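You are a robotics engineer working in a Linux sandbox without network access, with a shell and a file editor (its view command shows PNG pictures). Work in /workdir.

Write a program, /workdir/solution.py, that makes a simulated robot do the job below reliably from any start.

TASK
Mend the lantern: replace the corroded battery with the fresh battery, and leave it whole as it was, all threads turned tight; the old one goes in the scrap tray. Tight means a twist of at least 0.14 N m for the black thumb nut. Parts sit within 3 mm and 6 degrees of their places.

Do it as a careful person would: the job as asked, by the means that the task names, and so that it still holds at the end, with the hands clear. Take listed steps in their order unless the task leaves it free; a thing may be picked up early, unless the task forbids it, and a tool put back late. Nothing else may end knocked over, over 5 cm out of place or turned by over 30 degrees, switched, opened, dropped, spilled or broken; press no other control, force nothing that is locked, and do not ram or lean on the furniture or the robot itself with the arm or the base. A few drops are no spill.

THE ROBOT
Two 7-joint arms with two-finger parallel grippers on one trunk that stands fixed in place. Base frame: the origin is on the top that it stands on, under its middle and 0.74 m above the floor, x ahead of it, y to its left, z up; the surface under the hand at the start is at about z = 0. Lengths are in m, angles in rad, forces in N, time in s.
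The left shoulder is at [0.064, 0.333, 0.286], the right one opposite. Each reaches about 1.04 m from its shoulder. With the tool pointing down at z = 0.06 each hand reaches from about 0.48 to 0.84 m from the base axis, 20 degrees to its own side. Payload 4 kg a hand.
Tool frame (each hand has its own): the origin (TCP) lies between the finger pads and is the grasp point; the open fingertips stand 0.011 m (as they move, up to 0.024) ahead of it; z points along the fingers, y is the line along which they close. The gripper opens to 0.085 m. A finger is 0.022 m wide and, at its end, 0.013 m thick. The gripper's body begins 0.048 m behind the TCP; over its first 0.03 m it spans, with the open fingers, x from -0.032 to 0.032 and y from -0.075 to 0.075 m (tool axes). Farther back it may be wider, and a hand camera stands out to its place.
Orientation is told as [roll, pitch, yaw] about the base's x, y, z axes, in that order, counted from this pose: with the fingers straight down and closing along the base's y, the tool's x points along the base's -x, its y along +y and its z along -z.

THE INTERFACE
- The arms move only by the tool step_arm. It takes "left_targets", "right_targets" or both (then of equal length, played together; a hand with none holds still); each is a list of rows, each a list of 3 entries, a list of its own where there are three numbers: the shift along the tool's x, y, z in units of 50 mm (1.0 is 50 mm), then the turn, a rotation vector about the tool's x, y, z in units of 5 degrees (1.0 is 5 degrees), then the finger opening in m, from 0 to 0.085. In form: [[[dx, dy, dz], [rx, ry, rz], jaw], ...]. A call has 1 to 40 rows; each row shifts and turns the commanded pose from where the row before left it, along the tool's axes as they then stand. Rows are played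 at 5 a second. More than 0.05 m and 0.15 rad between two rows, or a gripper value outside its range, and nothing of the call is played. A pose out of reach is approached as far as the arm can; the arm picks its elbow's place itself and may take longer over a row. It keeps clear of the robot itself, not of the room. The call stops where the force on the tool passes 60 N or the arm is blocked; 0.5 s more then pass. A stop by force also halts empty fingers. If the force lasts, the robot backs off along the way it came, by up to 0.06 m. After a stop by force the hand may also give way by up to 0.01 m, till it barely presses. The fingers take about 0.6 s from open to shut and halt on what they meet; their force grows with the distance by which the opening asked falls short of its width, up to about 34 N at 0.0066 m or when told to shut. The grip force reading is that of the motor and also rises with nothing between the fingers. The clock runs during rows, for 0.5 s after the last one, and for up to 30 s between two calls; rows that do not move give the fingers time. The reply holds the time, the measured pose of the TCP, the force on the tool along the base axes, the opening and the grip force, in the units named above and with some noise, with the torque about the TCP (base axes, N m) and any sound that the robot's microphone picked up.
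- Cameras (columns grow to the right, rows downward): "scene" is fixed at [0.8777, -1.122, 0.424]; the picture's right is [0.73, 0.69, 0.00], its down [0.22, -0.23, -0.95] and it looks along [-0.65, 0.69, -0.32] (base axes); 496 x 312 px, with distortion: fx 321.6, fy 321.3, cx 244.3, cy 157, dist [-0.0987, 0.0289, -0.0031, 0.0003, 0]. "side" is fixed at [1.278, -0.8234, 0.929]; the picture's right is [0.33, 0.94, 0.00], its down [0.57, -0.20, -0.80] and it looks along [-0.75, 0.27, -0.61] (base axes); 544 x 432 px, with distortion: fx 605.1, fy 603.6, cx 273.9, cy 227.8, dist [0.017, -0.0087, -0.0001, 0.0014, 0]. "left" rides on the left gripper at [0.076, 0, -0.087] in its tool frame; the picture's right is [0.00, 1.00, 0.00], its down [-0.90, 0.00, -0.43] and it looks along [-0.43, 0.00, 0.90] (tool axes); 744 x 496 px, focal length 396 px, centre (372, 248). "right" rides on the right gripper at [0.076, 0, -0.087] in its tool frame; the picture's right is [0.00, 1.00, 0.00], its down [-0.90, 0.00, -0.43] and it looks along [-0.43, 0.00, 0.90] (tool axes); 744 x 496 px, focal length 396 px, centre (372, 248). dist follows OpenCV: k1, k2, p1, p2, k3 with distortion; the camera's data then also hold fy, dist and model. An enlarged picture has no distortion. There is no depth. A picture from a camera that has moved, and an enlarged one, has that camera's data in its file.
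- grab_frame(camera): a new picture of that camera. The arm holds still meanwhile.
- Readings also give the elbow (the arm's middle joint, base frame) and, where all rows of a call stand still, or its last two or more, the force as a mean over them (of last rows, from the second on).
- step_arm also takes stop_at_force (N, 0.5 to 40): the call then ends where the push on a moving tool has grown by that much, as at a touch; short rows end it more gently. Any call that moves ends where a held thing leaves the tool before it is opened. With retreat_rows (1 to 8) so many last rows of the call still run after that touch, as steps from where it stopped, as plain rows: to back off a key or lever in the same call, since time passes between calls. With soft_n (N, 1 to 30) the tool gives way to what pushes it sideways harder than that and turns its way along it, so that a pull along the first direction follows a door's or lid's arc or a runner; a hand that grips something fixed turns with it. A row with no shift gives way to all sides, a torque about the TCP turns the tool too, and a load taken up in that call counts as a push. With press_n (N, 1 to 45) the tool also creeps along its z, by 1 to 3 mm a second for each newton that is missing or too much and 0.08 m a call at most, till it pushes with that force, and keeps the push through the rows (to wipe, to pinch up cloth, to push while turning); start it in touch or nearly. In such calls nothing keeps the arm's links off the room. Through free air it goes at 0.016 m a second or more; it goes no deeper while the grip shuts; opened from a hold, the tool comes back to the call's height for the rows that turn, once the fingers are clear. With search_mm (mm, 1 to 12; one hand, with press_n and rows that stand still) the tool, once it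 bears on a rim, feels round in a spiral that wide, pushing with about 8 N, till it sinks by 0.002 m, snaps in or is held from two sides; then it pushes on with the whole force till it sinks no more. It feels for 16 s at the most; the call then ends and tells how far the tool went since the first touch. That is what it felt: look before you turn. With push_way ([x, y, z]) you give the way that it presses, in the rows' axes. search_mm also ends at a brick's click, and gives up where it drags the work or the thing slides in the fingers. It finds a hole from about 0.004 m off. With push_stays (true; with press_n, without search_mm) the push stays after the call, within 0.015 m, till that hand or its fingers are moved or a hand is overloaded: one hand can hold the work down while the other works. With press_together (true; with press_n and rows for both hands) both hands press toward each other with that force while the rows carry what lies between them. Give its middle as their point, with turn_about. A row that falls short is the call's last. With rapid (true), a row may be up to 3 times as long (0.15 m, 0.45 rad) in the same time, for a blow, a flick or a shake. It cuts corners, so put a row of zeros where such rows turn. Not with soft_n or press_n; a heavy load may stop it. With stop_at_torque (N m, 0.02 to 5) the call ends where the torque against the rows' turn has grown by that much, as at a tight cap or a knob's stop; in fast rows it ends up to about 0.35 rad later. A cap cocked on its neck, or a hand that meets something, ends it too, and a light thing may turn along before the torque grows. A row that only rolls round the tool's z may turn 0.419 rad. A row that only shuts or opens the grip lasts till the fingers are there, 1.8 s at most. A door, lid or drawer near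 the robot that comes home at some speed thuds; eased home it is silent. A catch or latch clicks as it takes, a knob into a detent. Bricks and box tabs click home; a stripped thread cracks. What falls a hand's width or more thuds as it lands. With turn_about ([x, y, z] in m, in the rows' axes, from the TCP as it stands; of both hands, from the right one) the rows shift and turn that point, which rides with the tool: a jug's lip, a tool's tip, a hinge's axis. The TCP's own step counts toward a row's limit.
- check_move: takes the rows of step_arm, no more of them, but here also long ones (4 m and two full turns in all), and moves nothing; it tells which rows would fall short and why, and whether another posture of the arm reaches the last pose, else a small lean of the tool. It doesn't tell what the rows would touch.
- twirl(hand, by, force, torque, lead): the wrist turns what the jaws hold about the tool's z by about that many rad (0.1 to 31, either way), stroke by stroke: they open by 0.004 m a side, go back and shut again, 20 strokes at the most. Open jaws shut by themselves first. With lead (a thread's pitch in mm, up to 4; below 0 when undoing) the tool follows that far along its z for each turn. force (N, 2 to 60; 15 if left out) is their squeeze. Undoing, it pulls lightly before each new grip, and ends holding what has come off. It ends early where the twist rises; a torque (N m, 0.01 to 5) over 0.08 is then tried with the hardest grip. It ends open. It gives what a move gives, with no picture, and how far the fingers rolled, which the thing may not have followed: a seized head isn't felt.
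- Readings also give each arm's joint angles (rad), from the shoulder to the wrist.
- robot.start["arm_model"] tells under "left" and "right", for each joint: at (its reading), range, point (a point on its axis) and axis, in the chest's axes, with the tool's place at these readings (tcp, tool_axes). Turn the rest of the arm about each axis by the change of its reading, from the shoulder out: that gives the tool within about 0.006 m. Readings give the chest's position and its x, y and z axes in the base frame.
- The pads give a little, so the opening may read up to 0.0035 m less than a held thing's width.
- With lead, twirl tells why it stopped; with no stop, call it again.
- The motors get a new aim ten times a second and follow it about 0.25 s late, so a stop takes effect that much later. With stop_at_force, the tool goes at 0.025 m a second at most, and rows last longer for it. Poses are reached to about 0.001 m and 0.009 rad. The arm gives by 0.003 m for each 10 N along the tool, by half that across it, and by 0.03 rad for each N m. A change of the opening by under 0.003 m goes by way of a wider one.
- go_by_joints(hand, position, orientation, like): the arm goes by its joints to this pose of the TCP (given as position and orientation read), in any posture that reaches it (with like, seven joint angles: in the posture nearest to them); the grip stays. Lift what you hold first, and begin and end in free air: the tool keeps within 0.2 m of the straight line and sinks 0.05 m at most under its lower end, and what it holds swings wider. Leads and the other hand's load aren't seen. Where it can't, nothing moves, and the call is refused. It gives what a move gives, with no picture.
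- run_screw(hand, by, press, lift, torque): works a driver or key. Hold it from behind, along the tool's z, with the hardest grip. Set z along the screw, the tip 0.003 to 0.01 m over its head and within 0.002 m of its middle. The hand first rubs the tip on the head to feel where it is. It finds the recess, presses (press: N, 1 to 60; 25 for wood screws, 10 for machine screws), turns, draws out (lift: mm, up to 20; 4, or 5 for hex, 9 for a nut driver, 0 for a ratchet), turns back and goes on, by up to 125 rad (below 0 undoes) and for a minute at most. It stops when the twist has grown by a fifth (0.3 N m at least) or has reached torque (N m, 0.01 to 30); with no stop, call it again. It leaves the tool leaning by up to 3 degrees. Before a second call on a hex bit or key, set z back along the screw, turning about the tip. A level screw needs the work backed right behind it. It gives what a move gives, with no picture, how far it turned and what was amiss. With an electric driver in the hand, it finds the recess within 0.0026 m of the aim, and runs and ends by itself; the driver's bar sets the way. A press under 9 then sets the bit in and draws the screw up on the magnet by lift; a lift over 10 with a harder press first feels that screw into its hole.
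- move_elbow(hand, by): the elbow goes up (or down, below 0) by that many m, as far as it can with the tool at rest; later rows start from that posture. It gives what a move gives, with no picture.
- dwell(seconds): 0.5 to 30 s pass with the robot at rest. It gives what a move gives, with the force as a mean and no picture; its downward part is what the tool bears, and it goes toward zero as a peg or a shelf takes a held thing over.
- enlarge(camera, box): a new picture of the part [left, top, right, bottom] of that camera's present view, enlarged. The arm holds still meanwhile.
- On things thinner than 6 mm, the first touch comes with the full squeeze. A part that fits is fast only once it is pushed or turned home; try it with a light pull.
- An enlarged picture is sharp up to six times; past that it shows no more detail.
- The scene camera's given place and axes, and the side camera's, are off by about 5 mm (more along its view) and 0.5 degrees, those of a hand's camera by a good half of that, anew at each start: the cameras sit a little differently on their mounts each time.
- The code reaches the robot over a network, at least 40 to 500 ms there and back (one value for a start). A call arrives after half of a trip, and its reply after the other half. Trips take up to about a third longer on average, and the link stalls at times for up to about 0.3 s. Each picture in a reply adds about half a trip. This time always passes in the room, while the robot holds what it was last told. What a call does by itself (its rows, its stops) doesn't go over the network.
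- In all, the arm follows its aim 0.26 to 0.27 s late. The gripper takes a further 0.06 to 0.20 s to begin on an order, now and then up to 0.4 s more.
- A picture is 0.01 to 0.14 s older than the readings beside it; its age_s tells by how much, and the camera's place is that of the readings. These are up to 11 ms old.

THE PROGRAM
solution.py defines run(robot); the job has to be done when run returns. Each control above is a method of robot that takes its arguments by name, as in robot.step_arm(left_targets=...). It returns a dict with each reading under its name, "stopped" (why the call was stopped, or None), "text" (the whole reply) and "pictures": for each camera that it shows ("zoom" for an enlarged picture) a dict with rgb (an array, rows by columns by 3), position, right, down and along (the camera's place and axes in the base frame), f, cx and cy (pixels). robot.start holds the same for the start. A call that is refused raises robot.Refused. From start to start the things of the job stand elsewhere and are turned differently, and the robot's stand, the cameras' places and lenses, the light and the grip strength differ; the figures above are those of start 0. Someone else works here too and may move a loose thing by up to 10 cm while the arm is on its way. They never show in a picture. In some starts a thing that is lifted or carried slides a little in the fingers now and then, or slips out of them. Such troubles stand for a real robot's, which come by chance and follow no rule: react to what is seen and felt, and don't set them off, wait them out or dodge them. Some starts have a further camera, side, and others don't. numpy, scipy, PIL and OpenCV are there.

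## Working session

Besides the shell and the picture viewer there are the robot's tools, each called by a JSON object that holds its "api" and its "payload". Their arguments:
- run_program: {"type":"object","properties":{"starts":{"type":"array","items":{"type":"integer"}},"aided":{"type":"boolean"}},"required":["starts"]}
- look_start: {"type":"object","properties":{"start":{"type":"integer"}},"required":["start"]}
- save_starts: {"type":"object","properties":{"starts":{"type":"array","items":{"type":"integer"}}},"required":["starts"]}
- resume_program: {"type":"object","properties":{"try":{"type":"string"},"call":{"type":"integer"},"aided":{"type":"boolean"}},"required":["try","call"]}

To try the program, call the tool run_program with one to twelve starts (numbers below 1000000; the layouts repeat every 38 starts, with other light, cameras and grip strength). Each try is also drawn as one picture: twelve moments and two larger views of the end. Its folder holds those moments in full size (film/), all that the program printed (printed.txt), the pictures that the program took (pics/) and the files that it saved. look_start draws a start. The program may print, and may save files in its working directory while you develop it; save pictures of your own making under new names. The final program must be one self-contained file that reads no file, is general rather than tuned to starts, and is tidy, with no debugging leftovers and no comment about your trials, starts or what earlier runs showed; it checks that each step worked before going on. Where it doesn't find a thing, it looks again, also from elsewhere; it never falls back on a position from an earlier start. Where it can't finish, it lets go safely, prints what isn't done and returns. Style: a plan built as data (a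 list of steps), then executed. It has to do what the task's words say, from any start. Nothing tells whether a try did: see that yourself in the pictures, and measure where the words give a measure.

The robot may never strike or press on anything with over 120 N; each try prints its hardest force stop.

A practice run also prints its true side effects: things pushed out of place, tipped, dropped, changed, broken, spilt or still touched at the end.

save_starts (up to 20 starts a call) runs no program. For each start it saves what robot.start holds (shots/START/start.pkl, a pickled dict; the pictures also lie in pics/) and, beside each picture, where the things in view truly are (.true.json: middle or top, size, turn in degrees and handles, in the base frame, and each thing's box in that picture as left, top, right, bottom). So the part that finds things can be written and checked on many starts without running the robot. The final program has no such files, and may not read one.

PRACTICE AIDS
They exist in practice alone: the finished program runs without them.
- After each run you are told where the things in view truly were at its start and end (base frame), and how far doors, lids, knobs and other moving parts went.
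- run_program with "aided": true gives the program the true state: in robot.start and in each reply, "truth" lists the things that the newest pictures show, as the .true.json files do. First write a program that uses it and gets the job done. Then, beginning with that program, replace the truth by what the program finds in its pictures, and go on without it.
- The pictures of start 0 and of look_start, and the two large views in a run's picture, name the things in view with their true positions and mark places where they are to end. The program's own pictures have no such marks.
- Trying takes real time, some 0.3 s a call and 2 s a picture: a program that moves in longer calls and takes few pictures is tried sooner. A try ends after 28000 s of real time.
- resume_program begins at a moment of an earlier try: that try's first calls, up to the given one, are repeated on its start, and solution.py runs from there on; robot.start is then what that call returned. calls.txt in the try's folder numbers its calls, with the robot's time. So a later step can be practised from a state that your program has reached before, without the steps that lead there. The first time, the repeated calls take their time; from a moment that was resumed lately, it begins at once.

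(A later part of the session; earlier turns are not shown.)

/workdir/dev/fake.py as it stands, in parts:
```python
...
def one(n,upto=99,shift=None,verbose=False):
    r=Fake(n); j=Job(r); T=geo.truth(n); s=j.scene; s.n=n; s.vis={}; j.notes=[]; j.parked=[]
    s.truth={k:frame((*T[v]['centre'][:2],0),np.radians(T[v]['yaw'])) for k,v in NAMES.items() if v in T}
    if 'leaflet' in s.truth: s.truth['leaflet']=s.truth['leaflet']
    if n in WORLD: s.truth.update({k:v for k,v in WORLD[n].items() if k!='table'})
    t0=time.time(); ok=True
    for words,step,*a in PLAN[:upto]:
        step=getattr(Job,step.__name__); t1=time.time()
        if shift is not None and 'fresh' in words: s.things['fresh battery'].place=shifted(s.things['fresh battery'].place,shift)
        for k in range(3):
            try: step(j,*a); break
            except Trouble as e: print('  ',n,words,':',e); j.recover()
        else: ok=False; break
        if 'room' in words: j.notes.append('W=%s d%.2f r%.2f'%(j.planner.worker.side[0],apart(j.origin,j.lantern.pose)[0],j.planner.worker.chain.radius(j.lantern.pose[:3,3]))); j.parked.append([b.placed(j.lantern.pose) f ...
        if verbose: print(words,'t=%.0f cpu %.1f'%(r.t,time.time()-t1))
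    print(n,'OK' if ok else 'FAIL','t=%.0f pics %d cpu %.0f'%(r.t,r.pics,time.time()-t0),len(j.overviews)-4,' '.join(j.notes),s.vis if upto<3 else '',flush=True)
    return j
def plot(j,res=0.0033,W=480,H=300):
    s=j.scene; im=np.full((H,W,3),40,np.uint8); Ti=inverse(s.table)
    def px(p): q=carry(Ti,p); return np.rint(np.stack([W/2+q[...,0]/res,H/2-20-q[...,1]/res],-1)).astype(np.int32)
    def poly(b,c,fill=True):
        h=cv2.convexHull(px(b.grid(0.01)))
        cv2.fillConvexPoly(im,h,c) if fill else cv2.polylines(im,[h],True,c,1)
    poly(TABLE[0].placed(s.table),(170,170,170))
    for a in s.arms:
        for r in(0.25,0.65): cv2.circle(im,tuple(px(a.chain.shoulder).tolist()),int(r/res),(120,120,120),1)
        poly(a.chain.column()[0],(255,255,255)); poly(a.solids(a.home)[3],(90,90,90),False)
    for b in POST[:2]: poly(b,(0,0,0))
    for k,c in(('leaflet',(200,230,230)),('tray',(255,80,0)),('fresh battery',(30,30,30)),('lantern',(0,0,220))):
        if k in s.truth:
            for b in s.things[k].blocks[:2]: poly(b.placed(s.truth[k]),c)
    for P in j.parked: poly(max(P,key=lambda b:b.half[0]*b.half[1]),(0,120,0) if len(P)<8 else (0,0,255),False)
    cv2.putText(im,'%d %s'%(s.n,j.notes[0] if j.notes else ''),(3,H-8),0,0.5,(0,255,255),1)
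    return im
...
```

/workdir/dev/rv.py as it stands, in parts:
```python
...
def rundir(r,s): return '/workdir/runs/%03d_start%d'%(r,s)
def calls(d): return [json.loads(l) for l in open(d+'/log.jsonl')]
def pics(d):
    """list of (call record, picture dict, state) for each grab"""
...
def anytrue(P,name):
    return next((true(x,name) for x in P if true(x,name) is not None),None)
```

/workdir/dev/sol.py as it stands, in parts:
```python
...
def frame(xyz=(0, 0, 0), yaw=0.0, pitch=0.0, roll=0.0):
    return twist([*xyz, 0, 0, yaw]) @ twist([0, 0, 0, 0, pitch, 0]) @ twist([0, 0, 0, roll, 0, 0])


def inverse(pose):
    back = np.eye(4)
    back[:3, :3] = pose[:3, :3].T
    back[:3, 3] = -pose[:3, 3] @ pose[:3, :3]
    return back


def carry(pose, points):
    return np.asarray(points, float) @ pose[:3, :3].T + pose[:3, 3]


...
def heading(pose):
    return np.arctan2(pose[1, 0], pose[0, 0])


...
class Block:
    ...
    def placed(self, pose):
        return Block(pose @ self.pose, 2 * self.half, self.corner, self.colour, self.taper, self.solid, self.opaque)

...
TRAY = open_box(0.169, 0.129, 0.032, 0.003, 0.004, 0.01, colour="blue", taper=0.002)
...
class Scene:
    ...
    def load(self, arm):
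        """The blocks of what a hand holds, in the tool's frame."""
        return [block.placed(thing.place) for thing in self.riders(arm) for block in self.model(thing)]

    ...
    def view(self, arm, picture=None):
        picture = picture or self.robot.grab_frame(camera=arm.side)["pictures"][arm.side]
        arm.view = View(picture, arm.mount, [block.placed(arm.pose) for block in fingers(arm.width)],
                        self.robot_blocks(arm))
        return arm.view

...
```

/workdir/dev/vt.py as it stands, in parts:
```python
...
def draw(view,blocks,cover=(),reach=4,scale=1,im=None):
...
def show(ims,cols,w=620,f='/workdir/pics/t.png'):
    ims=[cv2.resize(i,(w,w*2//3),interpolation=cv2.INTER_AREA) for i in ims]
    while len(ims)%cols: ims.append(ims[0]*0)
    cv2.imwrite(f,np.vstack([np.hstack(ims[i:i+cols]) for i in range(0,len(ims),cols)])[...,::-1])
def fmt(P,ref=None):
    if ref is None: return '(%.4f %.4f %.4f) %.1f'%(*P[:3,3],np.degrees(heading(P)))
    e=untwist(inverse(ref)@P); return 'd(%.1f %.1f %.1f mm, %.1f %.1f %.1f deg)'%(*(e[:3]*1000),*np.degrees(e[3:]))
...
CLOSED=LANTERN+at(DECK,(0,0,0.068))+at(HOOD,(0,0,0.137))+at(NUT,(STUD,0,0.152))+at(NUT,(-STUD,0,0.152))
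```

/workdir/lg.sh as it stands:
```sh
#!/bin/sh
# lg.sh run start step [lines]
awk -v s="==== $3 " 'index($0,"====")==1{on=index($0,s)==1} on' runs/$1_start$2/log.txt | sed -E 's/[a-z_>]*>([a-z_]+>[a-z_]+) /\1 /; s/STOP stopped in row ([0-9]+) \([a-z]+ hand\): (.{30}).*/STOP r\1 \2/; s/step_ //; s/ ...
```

{"api": "run_program", "payload": {"starts": [14,19,20,23,24,26,32,33,34,31,27,29], "aided": true}}

```text
start 14: the program ran to its end; ended at 76 s after 24 calls; force stops 0; side effects: none; picture: runs/024_start14/film.png
truly, at the start (base frame, m): red lantern body middle [0.22, -0.214, 0.08], turned 77.0 degrees; fresh battery middle [0.159, -0.043, 0.024], turned -171.0 degrees; white lamp deck middle [0.22, -0.214, 0.101], turned 77.0 degrees; clear lantern globe middle [0.22, -0.214, 0.107], turned 77.0 degrees; red lantern hood middle [0.22, -0.214, 0.159], turned 77.0 degrees; black thumb nut middle [0.206, -0.276, 0.161], turned 77.0 degrees; black thumb nut middle [0.234, -0.151, 0.161], turned 77.0 degrees; scrap top [0.186, 0.115, 0.004], turned 67.0 degrees
truly, at the end (base frame, m): red lantern body middle [0.22, -0.214, 0.08], turned 77.0 degrees; fresh battery middle [0.159, -0.043, 0.024], turned -171.0 degrees; white lamp deck middle [0.22, -0.214, 0.101], turned 77.0 degrees; clear lantern globe middle [0.22, -0.214, 0.107], turned 77.0 degrees; red lantern hood middle [0.22, -0.214, 0.159], turned 77.0 degrees; black thumb nut middle [0.206, -0.276, 0.161], turned 77.0 degrees; black thumb nut middle [0.234, -0.151, 0.161], turned 77.0 degrees; scrap top [0.186, 0.115, 0.004], turned 67.0 degrees
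The lantern is mended.
sim 75 real 304 cpu 51 calls 24 pics 9

start 19: the program ran to its end; ended at 93 s after 34 calls; force stops 0; side effects: none; picture: runs/024_start19/film.png
truly, at the start (base frame, m): red lantern body middle [0.197, 0.097, 0.08], turned 87.0 degrees; fresh battery middle [0.181, 0.249, 0.024], turned -89.0 degrees; white lamp deck middle [0.197, 0.097, 0.101], turned 87.0 degrees; clear lantern globe middle [0.197, 0.097, 0.107], turned 87.0 degrees; red lantern hood middle [0.197, 0.097, 0.159], turned 87.0 degrees; black thumb nut middle [0.193, 0.034, 0.161], turned 87.0 degrees; black thumb nut middle [0.201, 0.161, 0.161], turned 87.0 degrees; scrap top [0.203, 0.49, 0.004], turned 105.0 degrees; scrap tray middle [0.203, 0.49, 0.016], turned 105.0 degrees
truly, at the end (base frame, m): red lantern body middle [0.197, 0.097, 0.08], turned 87.0 degrees; fresh battery middle [0.181, 0.249, 0.024], turned -89.0 degrees; white lamp deck middle [0.197, 0.097, 0.101], turned 87.0 degrees; clear lantern globe middle [0.197, 0.097, 0.107], turned 87.0 degrees; red lantern hood middle [0.197, 0.097, 0.159], turned 87.0 degrees; black thumb nut middle [0.193, 0.034, 0.161], turned 87.0 degrees; black thumb nut middle [0.201, 0.161, 0.161], turned 87.0 degrees; scrap top [0.203, 0.49, 0.004], turned 105.0 degrees
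The lantern is mended.
sim 93 real 329 cpu 53 calls 34 pics 9

start 20: the program ran to its end; ended at 69 s after 23 calls; force stops 0; side effects: none; picture: runs/024_start20/film.png
truly, at the start (base frame, m): red lantern body middle [0.159, -0.187, 0.08], turned -166.0 degrees; fresh battery middle [0.21, -0.395, 0.024], turned 74.0 degrees; white lamp deck middle [0.159, -0.187, 0.101], turned -166.0 degrees; clear lantern globe middle [0.159, -0.187, 0.107], turned -166.0 degrees; red lantern hood middle [0.159, -0.187, 0.159], turned -166.0 degrees; black thumb nut middle [0.221, -0.172, 0.161], turned -166.0 degrees; black thumb nut middle [0.097, -0.203, 0.161], turned -166.0 degrees; scrap top [0.107, -0.638, 0.004], turned -115.0 degrees; leaflet middle [0.442, -0.372, 0.133], turned -69.0 degrees
truly, at the end (base frame, m): red lantern body middle [0.159, -0.187, 0.08], turned -166.0 degrees; fresh battery middle [0.21, -0.395, 0.024], turned 74.0 degrees; white lamp deck middle [0.159, -0.187, 0.101], turned -166.0 degrees; clear lantern globe middle [0.159, -0.187, 0.107], turned -166.0 degrees; red lantern hood middle [0.159, -0.187, 0.159], turned -166.0 degrees; black thumb nut middle [0.221, -0.172, 0.161], turned -166.0 degrees; black thumb nut middle [0.097, -0.203, 0.161], turned -166.0 degrees; scrap top [0.107, -0.638, 0.004], turned -115.0 degrees; scrap tray middle [0.107, -0.638, 0.016], turned -115.0 degrees
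The lantern is mended.
sim 69 real 251 cpu 48 calls 23 pics 9

start 23: the program ran to its end; ended at 78 s after 26 calls; force stops 0; side effects: none; picture: runs/024_start23/film.png
truly, at the start (base frame, m): red lantern body middle [0.172, -0.087, 0.08], turned 130.0 degrees; fresh battery middle [0.014, -0.181, 0.024], turned 118.0 degrees; white lamp deck middle [0.172, -0.087, 0.101], turned 130.0 degrees; clear lantern globe middle [0.172, -0.087, 0.107], turned 130.0 degrees; red lantern hood middle [0.172, -0.087, 0.159], turned 130.0 degrees; black thumb nut middle [0.213, -0.136, 0.161], turned 130.0 degrees; black thumb nut middle [0.131, -0.038, 0.161], turned 130.0 degrees; scrap top [0.213, 0.134, 0.004], turned 62.0 degrees
truly, at the end (base frame, m): red lantern body middle [0.172, -0.087, 0.08], turned 130.0 degrees; fresh battery middle [0.014, -0.181, 0.024], turned 118.0 degrees; white lamp deck middle [0.172, -0.087, 0.101], turned 130.0 degrees; clear lantern globe middle [0.172, -0.087, 0.107], turned 130.0 degrees; red lantern hood middle [0.172, -0.087, 0.159], turned 130.0 degrees; black thumb nut middle [0.213, -0.136, 0.161], turned 130.0 degrees; black thumb nut middle [0.131, -0.038, 0.161], turned 130.0 degrees; scrap top [0.213, 0.134, 0.004], turned 62.0 degrees
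The lantern is mended.
sim 77 real 317 cpu 60 calls 26 pics 10

start 24: the program ran to its end; ended at 56 s after 23 calls; force stops 0; side effects: none; picture: runs/024_start24/film.png
truly, at the start (base frame, m): red lantern body middle [0.182, -0.001, 0.08], turned 38.0 degrees; fresh battery middle [0.122, 0.175, 0.024], turned -90.0 degrees; white lamp deck middle [0.182, -0.001, 0.101], turned 38.0 degrees; clear lantern globe middle [0.182, -0.001, 0.107], turned 38.0 degrees; red lantern hood middle [0.182, -0.001, 0.159], turned 38.0 degrees; black thumb nut middle [0.132, -0.04, 0.161], turned 38.0 degrees; black thumb nut middle [0.233, 0.038, 0.161], turned 38.0 degrees; scrap top [0.254, 0.323, 0.004], turned 88.0 degrees; scrap tray middle [0.254, 0.323, 0.016], turned 88.0 degrees
truly, at the end (base frame, m): red lantern body middle [0.182, -0.001, 0.08], turned 38.0 degrees; fresh battery middle [0.122, 0.175, 0.024], turned -90.0 degrees; white lamp deck middle [0.182, -0.001, 0.101], turned 38.0 degrees; clear lantern globe middle [0.182, -0.001, 0.107], turned 38.0 degrees; red lantern hood middle [0.182, -0.001, 0.159], turned 38.0 degrees; black thumb nut middle [0.132, -0.04, 0.161], turned 38.0 degrees; black thumb nut middle [0.233, 0.038, 0.161], turned 38.0 degrees; scrap top [0.254, 0.323, 0.004], turned 88.0 degrees
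The lantern is mended.
sim 55 real 267 cpu 45 calls 23 pics 8

start 26: the program ran to its end; ended at 104 s after 35 calls; force stops 0; side effects: none; picture: runs/024_start26/film.png
truly, at the start (base frame, m): red lantern body middle [0.168, 0.067, 0.08], turned 64.0 degrees; fresh battery middle [0.106, 0.534, 0.024], turned -77.0 degrees; white lamp deck middle [0.168, 0.067, 0.101], turned 64.0 degrees; clear lantern globe middle [0.168, 0.067, 0.107], turned 64.0 degrees; red lantern hood middle [0.168, 0.067, 0.159], turned 64.0 degrees; black thumb nut middle [0.141, 0.009, 0.161], turned 64.0 degrees; black thumb nut middle [0.196, 0.124, 0.161], turned 64.0 degrees; scrap top [0.193, 0.303, 0.004], turned -88.0 degrees; scrap tray middle [0.193, 0.303, 0.016], turned -88.0 degrees
truly, at the end (base frame, m): red lantern body middle [0.168, 0.067, 0.08], turned 64.0 degrees; fresh battery middle [0.106, 0.534, 0.024], turned -77.0 degrees; white lamp deck middle [0.168, 0.067, 0.101], turned 64.0 degrees; clear lantern globe middle [0.168, 0.067, 0.107], turned 64.0 degrees; red lantern hood middle [0.168, 0.067, 0.159], turned 64.0 degrees; black thumb nut middle [0.141, 0.009, 0.161], turned 64.0 degrees; black thumb nut middle [0.196, 0.124, 0.161], turned 64.0 degrees; scrap top [0.193, 0.303, 0.004], turned -88.0 degrees
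The lantern is mended.
sim 104 real 353 cpu 61 calls 35 pics 10

start 32: the program ran to its end; ended at 74 s after 25 calls; force stops 0; side effects: none; picture: runs/024_start32/film.png
truly, at the start (base frame, m): red lantern body middle [0.149, -0.132, 0.08], turned 127.0 degrees; fresh battery middle [0.025, 0.098, 0.024], turned -4.0 degrees; white lamp deck middle [0.149, -0.132, 0.101], turned 127.0 degrees; clear lantern globe middle [0.149, -0.132, 0.107], turned 127.0 degrees; red lantern hood middle [0.149, -0.132, 0.159], turned 127.0 degrees; black thumb nut middle [0.187, -0.183, 0.161], turned 127.0 degrees; black thumb nut middle [0.11, -0.081, 0.161], turned 127.0 degrees; scrap top [0.218, 0.069, 0.004], turned 92.0 degrees
truly, at the end (base frame, m): red lantern body middle [0.149, -0.132, 0.08], turned 127.0 degrees; fresh battery middle [0.025, 0.098, 0.024], turned -4.0 degrees; white lamp deck middle [0.149, -0.132, 0.101], turned 127.0 degrees; clear lantern globe middle [0.149, -0.132, 0.107], turned 127.0 degrees; red lantern hood middle [0.149, -0.132, 0.159], turned 127.0 degrees; black thumb nut middle [0.187, -0.183, 0.161], turned 127.0 degrees; black thumb nut middle [0.11, -0.081, 0.161], turned 127.0 degrees; scrap top [0.218, 0.069, 0.004], turned 92.0 degrees
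The lantern is mended.
sim 74 real 303 cpu 51 calls 25 pics 9

start 33: the program ran to its end; ended at 157 s after 46 calls; force stops 0; side effects: none; picture: runs/024_start33/film.png
truly, at the start (base frame, m): red lantern body middle [0.199, -0.312, 0.08], turned 113.0 degrees; fresh battery middle [-0.019, -0.208, 0.024], turned 161.0 degrees; white lamp deck middle [0.199, -0.312, 0.101], turned 113.0 degrees; clear lantern globe middle [0.199, -0.312, 0.107], turned 113.0 degrees; red lantern hood middle [0.199, -0.312, 0.159], turned 113.0 degrees; black thumb nut middle [0.223, -0.371, 0.161], turned 113.0 degrees; black thumb nut middle [0.174, -0.253, 0.161], turned 113.0 degrees; scrap top [0.205, 0.136, 0.004], turned 89.0 degrees
truly, at the end (base frame, m): red lantern body middle [0.199, -0.312, 0.08], turned 113.0 degrees; fresh battery middle [-0.019, -0.208, 0.024], turned 161.0 degrees; white lamp deck middle [0.199, -0.312, 0.101], turned 113.0 degrees; clear lantern globe middle [0.199, -0.312, 0.107], turned 113.0 degrees; red lantern hood middle [0.199, -0.312, 0.159], turned 113.0 degrees; black thumb nut middle [0.223, -0.371, 0.161], turned 113.0 degrees; black thumb nut middle [0.174, -0.253, 0.161], turned 113.0 degrees; scrap top [0.205, 0.136, 0.004], turned 89.0 degrees
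find the things on it: the lantern is not to be seen
The lantern is mended.
sim 157 real 393 cpu 80 calls 46 pics 14

start 34: the program ran to its end; ended at 76 s after 28 calls; force stops 0; side effects: none; picture: runs/024_start34/film.png
truly, at the start (base frame, m): red lantern body middle [0.071, 0.156, 0.08], turned 60.0 degrees; fresh battery middle [-0.011, 0.591, 0.024], turned -94.0 degrees; white lamp deck middle [0.071, 0.156, 0.101], turned 60.0 degrees; clear lantern globe middle [0.071, 0.156, 0.107], turned 60.0 degrees; red lantern hood middle [0.071, 0.156, 0.159], turned 60.0 degrees; black thumb nut middle [0.039, 0.101, 0.161], turned 60.0 degrees; black thumb nut middle [0.104, 0.211, 0.161], turned 60.0 degrees; scrap top [0.14, 0.553, 0.004], turned 83.0 degrees; scrap tray middle [0.14, 0.553, 0.016], turned 83.0 degrees
truly, at the end (base frame, m): red lantern body middle [0.071, 0.156, 0.08], turned 60.0 degrees; fresh battery middle [-0.011, 0.591, 0.024], turned -94.0 degrees; white lamp deck middle [0.071, 0.156, 0.101], turned 60.0 degrees; clear lantern globe middle [0.071, 0.156, 0.107], turned 60.0 degrees; red lantern hood middle [0.071, 0.156, 0.159], turned 60.0 degrees; black thumb nut middle [0.039, 0.101, 0.161], turned 60.0 degrees; black thumb nut middle [0.104, 0.211, 0.161], turned 60.0 degrees; scrap top [0.14, 0.553, 0.004], turned 83.0 degrees
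The lantern is mended.
sim 76 real 312 cpu 50 calls 28 pics 9

start 31: the program ran to its end; ended at 61 s after 24 calls; force stops 0; side effects: none; picture: runs/024_start31/film.png
truly, at the start (base frame, m): red lantern body middle [0.165, -0.24, 0.08], turned -61.0 degrees; fresh battery middle [0.347, -0.331, 0.024], turned -128.0 degrees; white lamp deck middle [0.165, -0.24, 0.101], turned -61.0 degrees; clear lantern globe middle [0.165, -0.24, 0.107], turned -61.0 degrees; red lantern hood middle [0.165, -0.24, 0.159], turned -61.0 degrees; black thumb nut middle [0.134, -0.184, 0.161], turned -61.0 degrees; black thumb nut middle [0.196, -0.296, 0.161], turned -61.0 degrees; scrap top [0.321, -0.551, 0.004], turned -59.0 degrees; leaflet middle [0.302, 0.069, 0.133], turned -38.0 degrees; scrap tray middle [0.321, -0.551, 0.016], turned -59.0 degrees
truly, at the end (base frame, m): red lantern body middle [0.165, -0.24, 0.08], turned -61.0 degrees; fresh battery middle [0.347, -0.331, 0.024], turned -128.0 degrees; white lamp deck middle [0.165, -0.24, 0.101], turned -61.0 degrees; clear lantern globe middle [0.165, -0.24, 0.107], turned -61.0 degrees; red lantern hood middle [0.165, -0.24, 0.159], turned -61.0 degrees; black thumb nut middle [0.134, -0.184, 0.161], turned -61.0 degrees; black thumb nut middle [0.196, -0.296, 0.161], turned -61.0 degrees; scrap top [0.321, -0.551, 0.004], turned -59.0 degrees; leaflet middle [0.302, 0.069, 0.133], turned -38.0 degrees
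The lantern is mended.
sim 60 real 277 cpu 49 calls 24 pics 9

start 27: the program ran to its end; ended at 177 s after 49 calls; force stops 0; side effects: none; picture: runs/024_start27/film.png
truly, at the start (base frame, m): red lantern body middle [0.18, -0.251, 0.08], turned -57.0 degrees; fresh battery middle [0.245, -0.419, 0.024], turned 87.0 degrees; white lamp deck middle [0.18, -0.251, 0.101], turned -57.0 degrees; clear lantern globe middle [0.18, -0.251, 0.107], turned -57.0 degrees; red lantern hood middle [0.18, -0.251, 0.159], turned -57.0 degrees; black thumb nut middle [0.146, -0.197, 0.161], turned -57.0 degrees; black thumb nut middle [0.215, -0.305, 0.161], turned -57.0 degrees; scrap top [0.398, -0.547, 0.004], turned -61.0 degrees; leaflet middle [0.395, -0.114, 0.133], turned -27.0 degrees; scrap tray middle [0.398, -0.547, 0.016], turned -61.0 degrees
truly, at the end (base frame, m): red lantern body middle [0.18, -0.251, 0.08], turned -57.0 degrees; fresh battery middle [0.245, -0.419, 0.024], turned 87.0 degrees; white lamp deck middle [0.18, -0.251, 0.101], turned -57.0 degrees; clear lantern globe middle [0.18, -0.251, 0.107], turned -57.0 degrees; red lantern hood middle [0.18, -0.251, 0.159], turned -57.0 degrees; black thumb nut middle [0.146, -0.197, 0.161], turned -57.0 degrees; black thumb nut middle [0.215, -0.305, 0.161], turned -57.0 degrees; scrap top [0.398, -0.547, 0.004], turned -61.0 degrees
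find the things on it: the tray is not to be seen
The lantern is mended.
sim 177 real 391 cpu 75 calls 49 pics 15

start 29: the program ran to its end; ended at 91 s after 34 calls; force stops 0; side effects: none; picture: runs/024_start29/film.png
truly, at the start (base frame, m): red lantern body middle [0.274, -0.398, 0.08], turned -32.0 degrees; fresh battery middle [0.186, -0.201, 0.024], turned -142.0 degrees; white lamp deck middle [0.274, -0.398, 0.101], turned -32.0 degrees; clear lantern globe middle [0.274, -0.398, 0.107], turned -32.0 degrees; red lantern hood middle [0.274, -0.398, 0.159], turned -32.0 degrees; black thumb nut middle [0.22, -0.364, 0.161], turned -32.0 degrees; black thumb nut middle [0.329, -0.431, 0.161], turned -32.0 degrees; scrap top [0.473, -0.558, 0.004], turned -26.0 degrees; leaflet middle [0.456, -0.193, 0.133], turned -50.0 degrees; scrap tray middle [0.473, -0.558, 0.016], turned -26.0 degrees
truly, at the end (base frame, m): red lantern body middle [0.274, -0.398, 0.08], turned -32.0 degrees; fresh battery middle [0.186, -0.201, 0.024], turned -142.0 degrees; white lamp deck middle [0.274, -0.398, 0.101], turned -32.0 degrees; clear lantern globe middle [0.274, -0.398, 0.107], turned -32.0 degrees; red lantern hood middle [0.274, -0.398, 0.159], turned -32.0 degrees; black thumb nut middle [0.22, -0.364, 0.161], turned -32.0 degrees; black thumb nut middle [0.329, -0.431, 0.161], turned -32.0 degrees; scrap top [0.473, -0.558, 0.004], turned -26.0 degrees
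The lantern is mended.
sim 91 real 343 cpu 67 calls 34 pics 11
```

```bash
cd /workdir/dev; cat > mkworld.py <<'EOF'
from rv import *
import sol,pickle
def loadck(path):
    class U(pickle.Unpickler):
        def persistent_load(s,name): return None if name=='robot' else np.zeros(name[1],np.uint8) if isinstance(name,tuple) else getattr(sol,name)
        def find_class(s,m,n): return getattr(sol,n) if hasattr(sol,n) and 'numpy' not in m else super().find_class(m,n)
    return U(open(path,'rb')).load()
if __name__=='__main__':
    W=pickle.load(open('world.pkl','rb')) if os.path.exists('world.pkl') else {}
    NAMES={'lantern':'red lantern body','tray':'scrap tray','leaflet':'leaflet','fresh battery':'fresh battery'}
    for d in sorted(glob.glob('/workdir/runs/'+sys.argv[1]+'_start*')):
        n=int(d.split('start')[1]); f=d+'/ck02.pkl' if os.path.exists(d+'/ck02.pkl') else d+'/ckend.pkl'
        j=loadck(f); s=j.scene; T={}
        for c in calls(d)[::-1]:
            for t in c['reply'].get('truth',[]): T[t['name']]=t
        w={'table':s.table}; o=[]
        for k,v in NAMES.items():
            if not s.things[k].known: o.append(k+' MISSING'); continue
            P=s.things[k].pose; w[k]=P
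            if v in T:
                Q=P@frame((-0.137,0.0735,0)) if k=='leaflet' else P
                o.append('%s %.0fmm %.1f'%(k[:4],np.linalg.norm(Q[:2,3]-T[v]['centre'][:2])*1000,(np.degrees(heading(P))-T[v]['yaw']+90)%180-90))
        if n<38: W[n]=w
        print(n,fmt(s.table),' | '.join(o))
    pickle.dump(W,open('world.pkl','wb'))
EOF
python mkworld.py 024; python mkworld.py 023;  python mkworld.py 022 | grep ^17; python - <<'EOF'
import pickle,numpy as np,sys
sys.path.insert(0,'/workdir/dev')
from rv import *
from mkworld import loadck
W=pickle.load(open('world.pkl','rb'))
for n in(11,30):
    j=loadck('/workdir/runs/021_start%d/ckend.pkl'%n); P=pics(rundir(21,n))
    W[n]={'table':j.scene.table,'leaflet':anytrue(P,'leaflet')@frame((0.137,-0.0735,0))}
pickle.dump(W,open('world.pkl','wb'))
EOF
sed -i "s|s.truth\['leaflet'\]=s.truth\['leaflet'\]|s.truth['leaflet']=s.truth['leaflet']@frame((0.137,-0.0735,0))|; s|for b in s.things\[k\].blocks\[:2\]|for b in s.things[k].blocks[:4 if k=='leaflet' else 2]|" fake.py
grep -E "search|TROUBLE" ../runs/024_start33/log.txt | grep -E "lantern"; grep -E "search|TROUBLE" ../runs/024_start27/log.txt | grep tray
cat > t6.py <<'EOF'
from rv import *
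ims=[]
for r,s,name,blocks in((24,33,'lantern body',CLOSED),(24,27,'scrap tray',TRAY)):
    P=pics(rundir(r,s)); L=anytrue(P,name)
    P=[x for x in P if 'scan' in x[0]['where']][:6]
    for x in P:
        v=view(x); ims.append(draw(v,[b.placed(L) for b in blocks],reach=8))
show(ims,4,480)
EOF
python t6.py
```

```text
14 (-0.0314 -0.2030 -0.0000) 90.0 lant 1mm 0.7 | tray 3mm -0.7 | leaf 1mm 0.1 | fres 2mm 1.3
19 (-0.0292 0.1990 0.0000) 89.9 lant 3mm -0.4 | tray 4mm 0.5 | leaf 3mm -0.1 | fres 4mm 1.0
20 (0.2859 -0.2460 -0.0000) -90.0 lant 9mm -0.6 | tray 8mm -1.3 | leaf 6mm -1.1 | fres 7mm 0.3
23 (-0.0326 -0.2014 -0.0000) 89.7 lant 3mm -0.4 | tray 2mm -0.1 | leaf 3mm -0.6 | fres 6mm -0.5
24 (-0.0278 0.0002 -0.0000) 90.0 lant 3mm 0.0 | tray 5mm 0.1 | leaf 7mm -0.1 | fres 4mm -0.1
26 (-0.0322 0.2023 -0.0000) 90.0 lant 5mm 0.9 | tray 2mm -0.2 | leaf 3mm 0.1 | fres 3mm 0.0
27 (0.0657 0.0668 0.0000) -45.0 lant 5mm -0.5 | tray 5mm -0.2 | leaf 4mm -0.0 | fres 3mm -0.2
29 (0.3021 -0.1919 0.0000) -45.1 lant 1mm 0.3 | tray 2mm -0.7 | leaf 4mm -0.6 | fres 2mm -0.1
31 (0.2274 -0.1189 0.0000) -44.7 lant 4mm 0.1 | tray 5mm 0.6 | leaf 12mm 0.0 | fres 5mm -0.4
32 (-0.0321 -0.1982 0.0000) 90.0 lant 0mm -1.0 | tray 2mm -0.5 | leaf 1mm -0.1 | fres 2mm -0.5
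33 (-0.0327 -0.2005 0.0000) 90.3 lant 8mm -0.1 | tray 6mm -0.3 | leaf 2mm -0.4 | fres 3mm -1.0
34 (-0.1341 0.3030 -0.0000) 90.0 lant 4mm -0.6 | tray 2mm 1.1 | fres 2mm 0.4
0 (0.3730 -0.2604 0.0000) -45.1 lant 3mm -0.1 | tray 2mm 0.0 | leaf 2mm 0.5 | fres 3mm -0.3
2 (0.3767 -0.2591 0.0000) -45.3 lant 2mm 0.4 | tray 2mm -0.0 | leaf 4mm -0.2 | fres 2mm 0.2
6 (0.3013 -0.1890 -0.0000) -44.8 lant 5mm 0.4 | tray 5mm 0.4 | leaf 4mm 0.1 | fres 3mm 0.9
8 (0.3029 -0.1834 0.0000) -45.5 lant 1mm -0.1 | tray 6mm -0.6 | leaf 3mm -0.7 | fres 2mm -0.4
17 (0.3769 -0.2618 0.0000) -44.7 lant 9mm -0.1 | tray 6mm 0.2 | leaf 7mm -0.2 | fres 12mm -1.2
       search lantern None 
       search lantern None 
       search lantern None 
       search lantern None 
       search lantern None 
!!!! TROUBLE the lantern is not to be seen [('survey', 1163), ('find', 1160)]
       search lantern None 
       search lantern None 
       search lantern None 
       search lantern good 140/152 doubt 0.3 ERR(7.7 -2.6 -0.0) -0.1 tilt 0/0.0
       search lantern None 
       search tray None 
       search tray None 
       search tray None 
       search tray None 
       search tray None 
!!!! TROUBLE the tray is not to be seen [('survey', 1163), ('find', 1160)]
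       search tray None 
       search tray None 
       search tray None 
       search tray good 24/31 doubt 0.6 (0.4015 -0.5507 -0.0000) -61.2
       search tray None 
       search tray None 
```

View /workdir/pics/t.png

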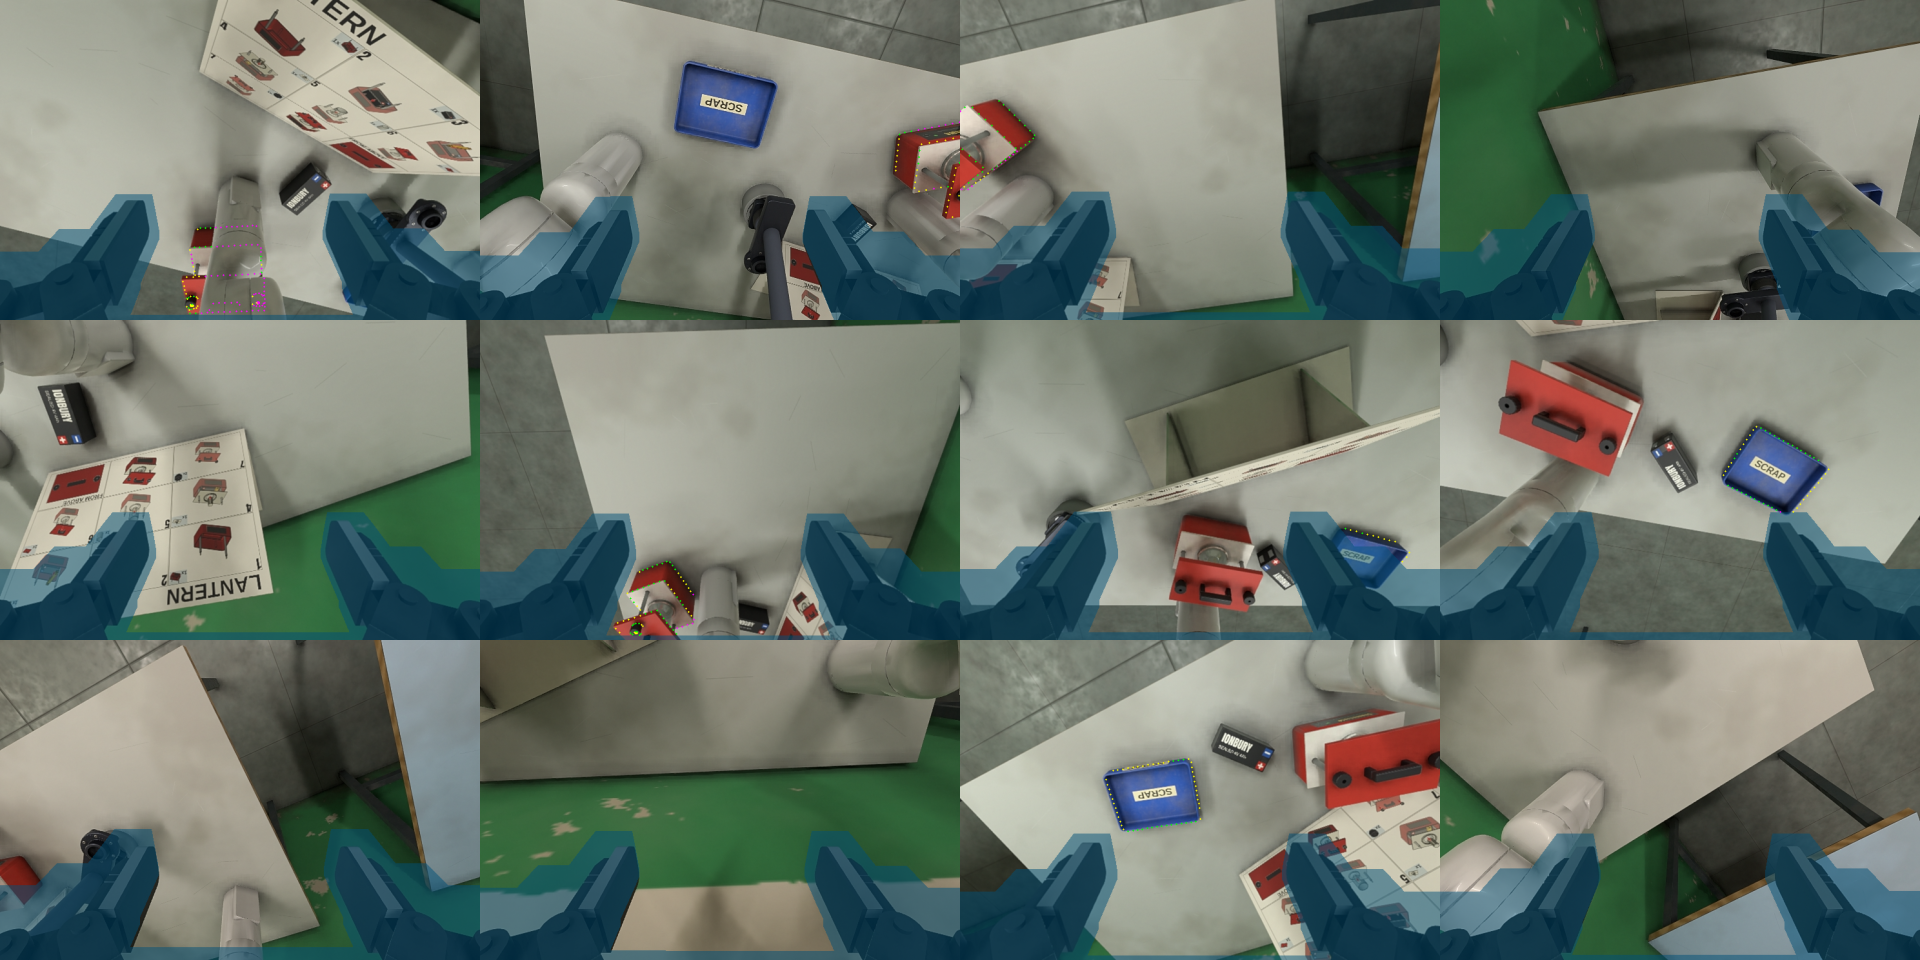

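```bash
cd /workdir/dev; cat > t7.py <<'EOF'
from rv import *
from mkworld import loadck
for d in sorted(glob.glob('/workdir/runs/023_start*')):
    C=calls(d); R={}
    for c in C:
        T={t['name']:t for t in c['reply'].get('truth',[]) if 'centre' in t}
        if 'red lantern body' in T and c['call']=='grab_frame':
            b=T['red lantern body']; L=frame((*b['centre'][:2],b['foot_top_z'][0]),np.radians(b['yaw']))
            for k in('corroded battery','yellow hold-down bar','white lamp deck','clear lantern globe','red lantern hood'):
                if k in T:
                    p=carry(inverse(L),(*T[k]['centre'][:2],T[k]['foot_top_z'][0]))
                    if np.hypot(*p[:2])<0.04 and abs(p[2]-dict(co=.005,ye=.052,wh=.068,cl=.072,re=.137)[k[:2]])<0.002: R.setdefault(k,[]).append((*p*1000,(T[k]['yaw']-b['yaw']+180)%360-180))
    print(d[-8:],' | '.join('%s %s'%(k[:6],np.round(np.mean(np.unique(np.round(v,2),axis=0),0),1)) for k,v in R.items()))
    j=loadck(d+'/ck11.pkl'); print('   bar seat',fmt(j.things['bar'].seat))
EOF
python t7.py; cd ..; ./lg.sh 023 8 12 30 | grep -B6 -A3 TROUBLE | head -24; grep -h "match " runs/023_start*/log.txt
```

```text
3_start0 white  [-0.4  0.7 68.   0.2] | clear  [ 0.1  0.7 72.   0.2] | red la [3.00e-01 1.00e-01 1.37e+02 0.00e+00] | corrod [-0.7  0.3  5.   0.5] | yellow [-30.9  -0.   52.    0. ]
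   bar seat (-0.0310 0.0000 0.0520) 90.0
3_start2 white  [-0.7  0.1 68.   0. ] | clear  [-0.7  0.4 72.   0.5] | red la [-5.00e-01  1.00e-01  1.37e+02  0.00e+00] | corrod [ 0.  -0.   5.   0.7] | yellow [-32.4   0.1  52.    1. ]
   bar seat (-0.0310 0.0000 0.0520) 90.0
3_start6 white  [ 0.   0.6 68.   0.2] | clear  [-0.2  1.  72.   0. ] | red la [ -0.2   0.2 137.    0. ] | corrod [0.4 0.3 5.  0. ] | yellow [-31.8  -0.2  52.    1. ]
   bar seat (0.0310 -0.0000 0.0520) -90.0
3_start8 white  [-0.1  0.7 68.   0. ] | clear  [-0.1  0.6 72.2  0.2] | red la [ -0.2   0.3 137.3   0.3] | corrod [0.  0.  5.  0.5] | yellow [-31.6   0.9  52.    0. ]
   bar seat (-0.0310 0.0000 0.0520) 90.0
       match good 634/716 doubt 0.1 [-0.2 -1.4 -0.3 -6.7  0.1  1.4]
       match good 721/772 doubt 0.1 [-0.2  0.8 -1.6 -1.   4.1  2.7]
       match good 628/702 doubt 0.1 [-1.   2.1 -3.5 -1.2  0.3  3.9]
       match good 648/752 doubt 0.1 [ 0.3  1.1 -2.7 -3.6 -0.3 -3.5]
```

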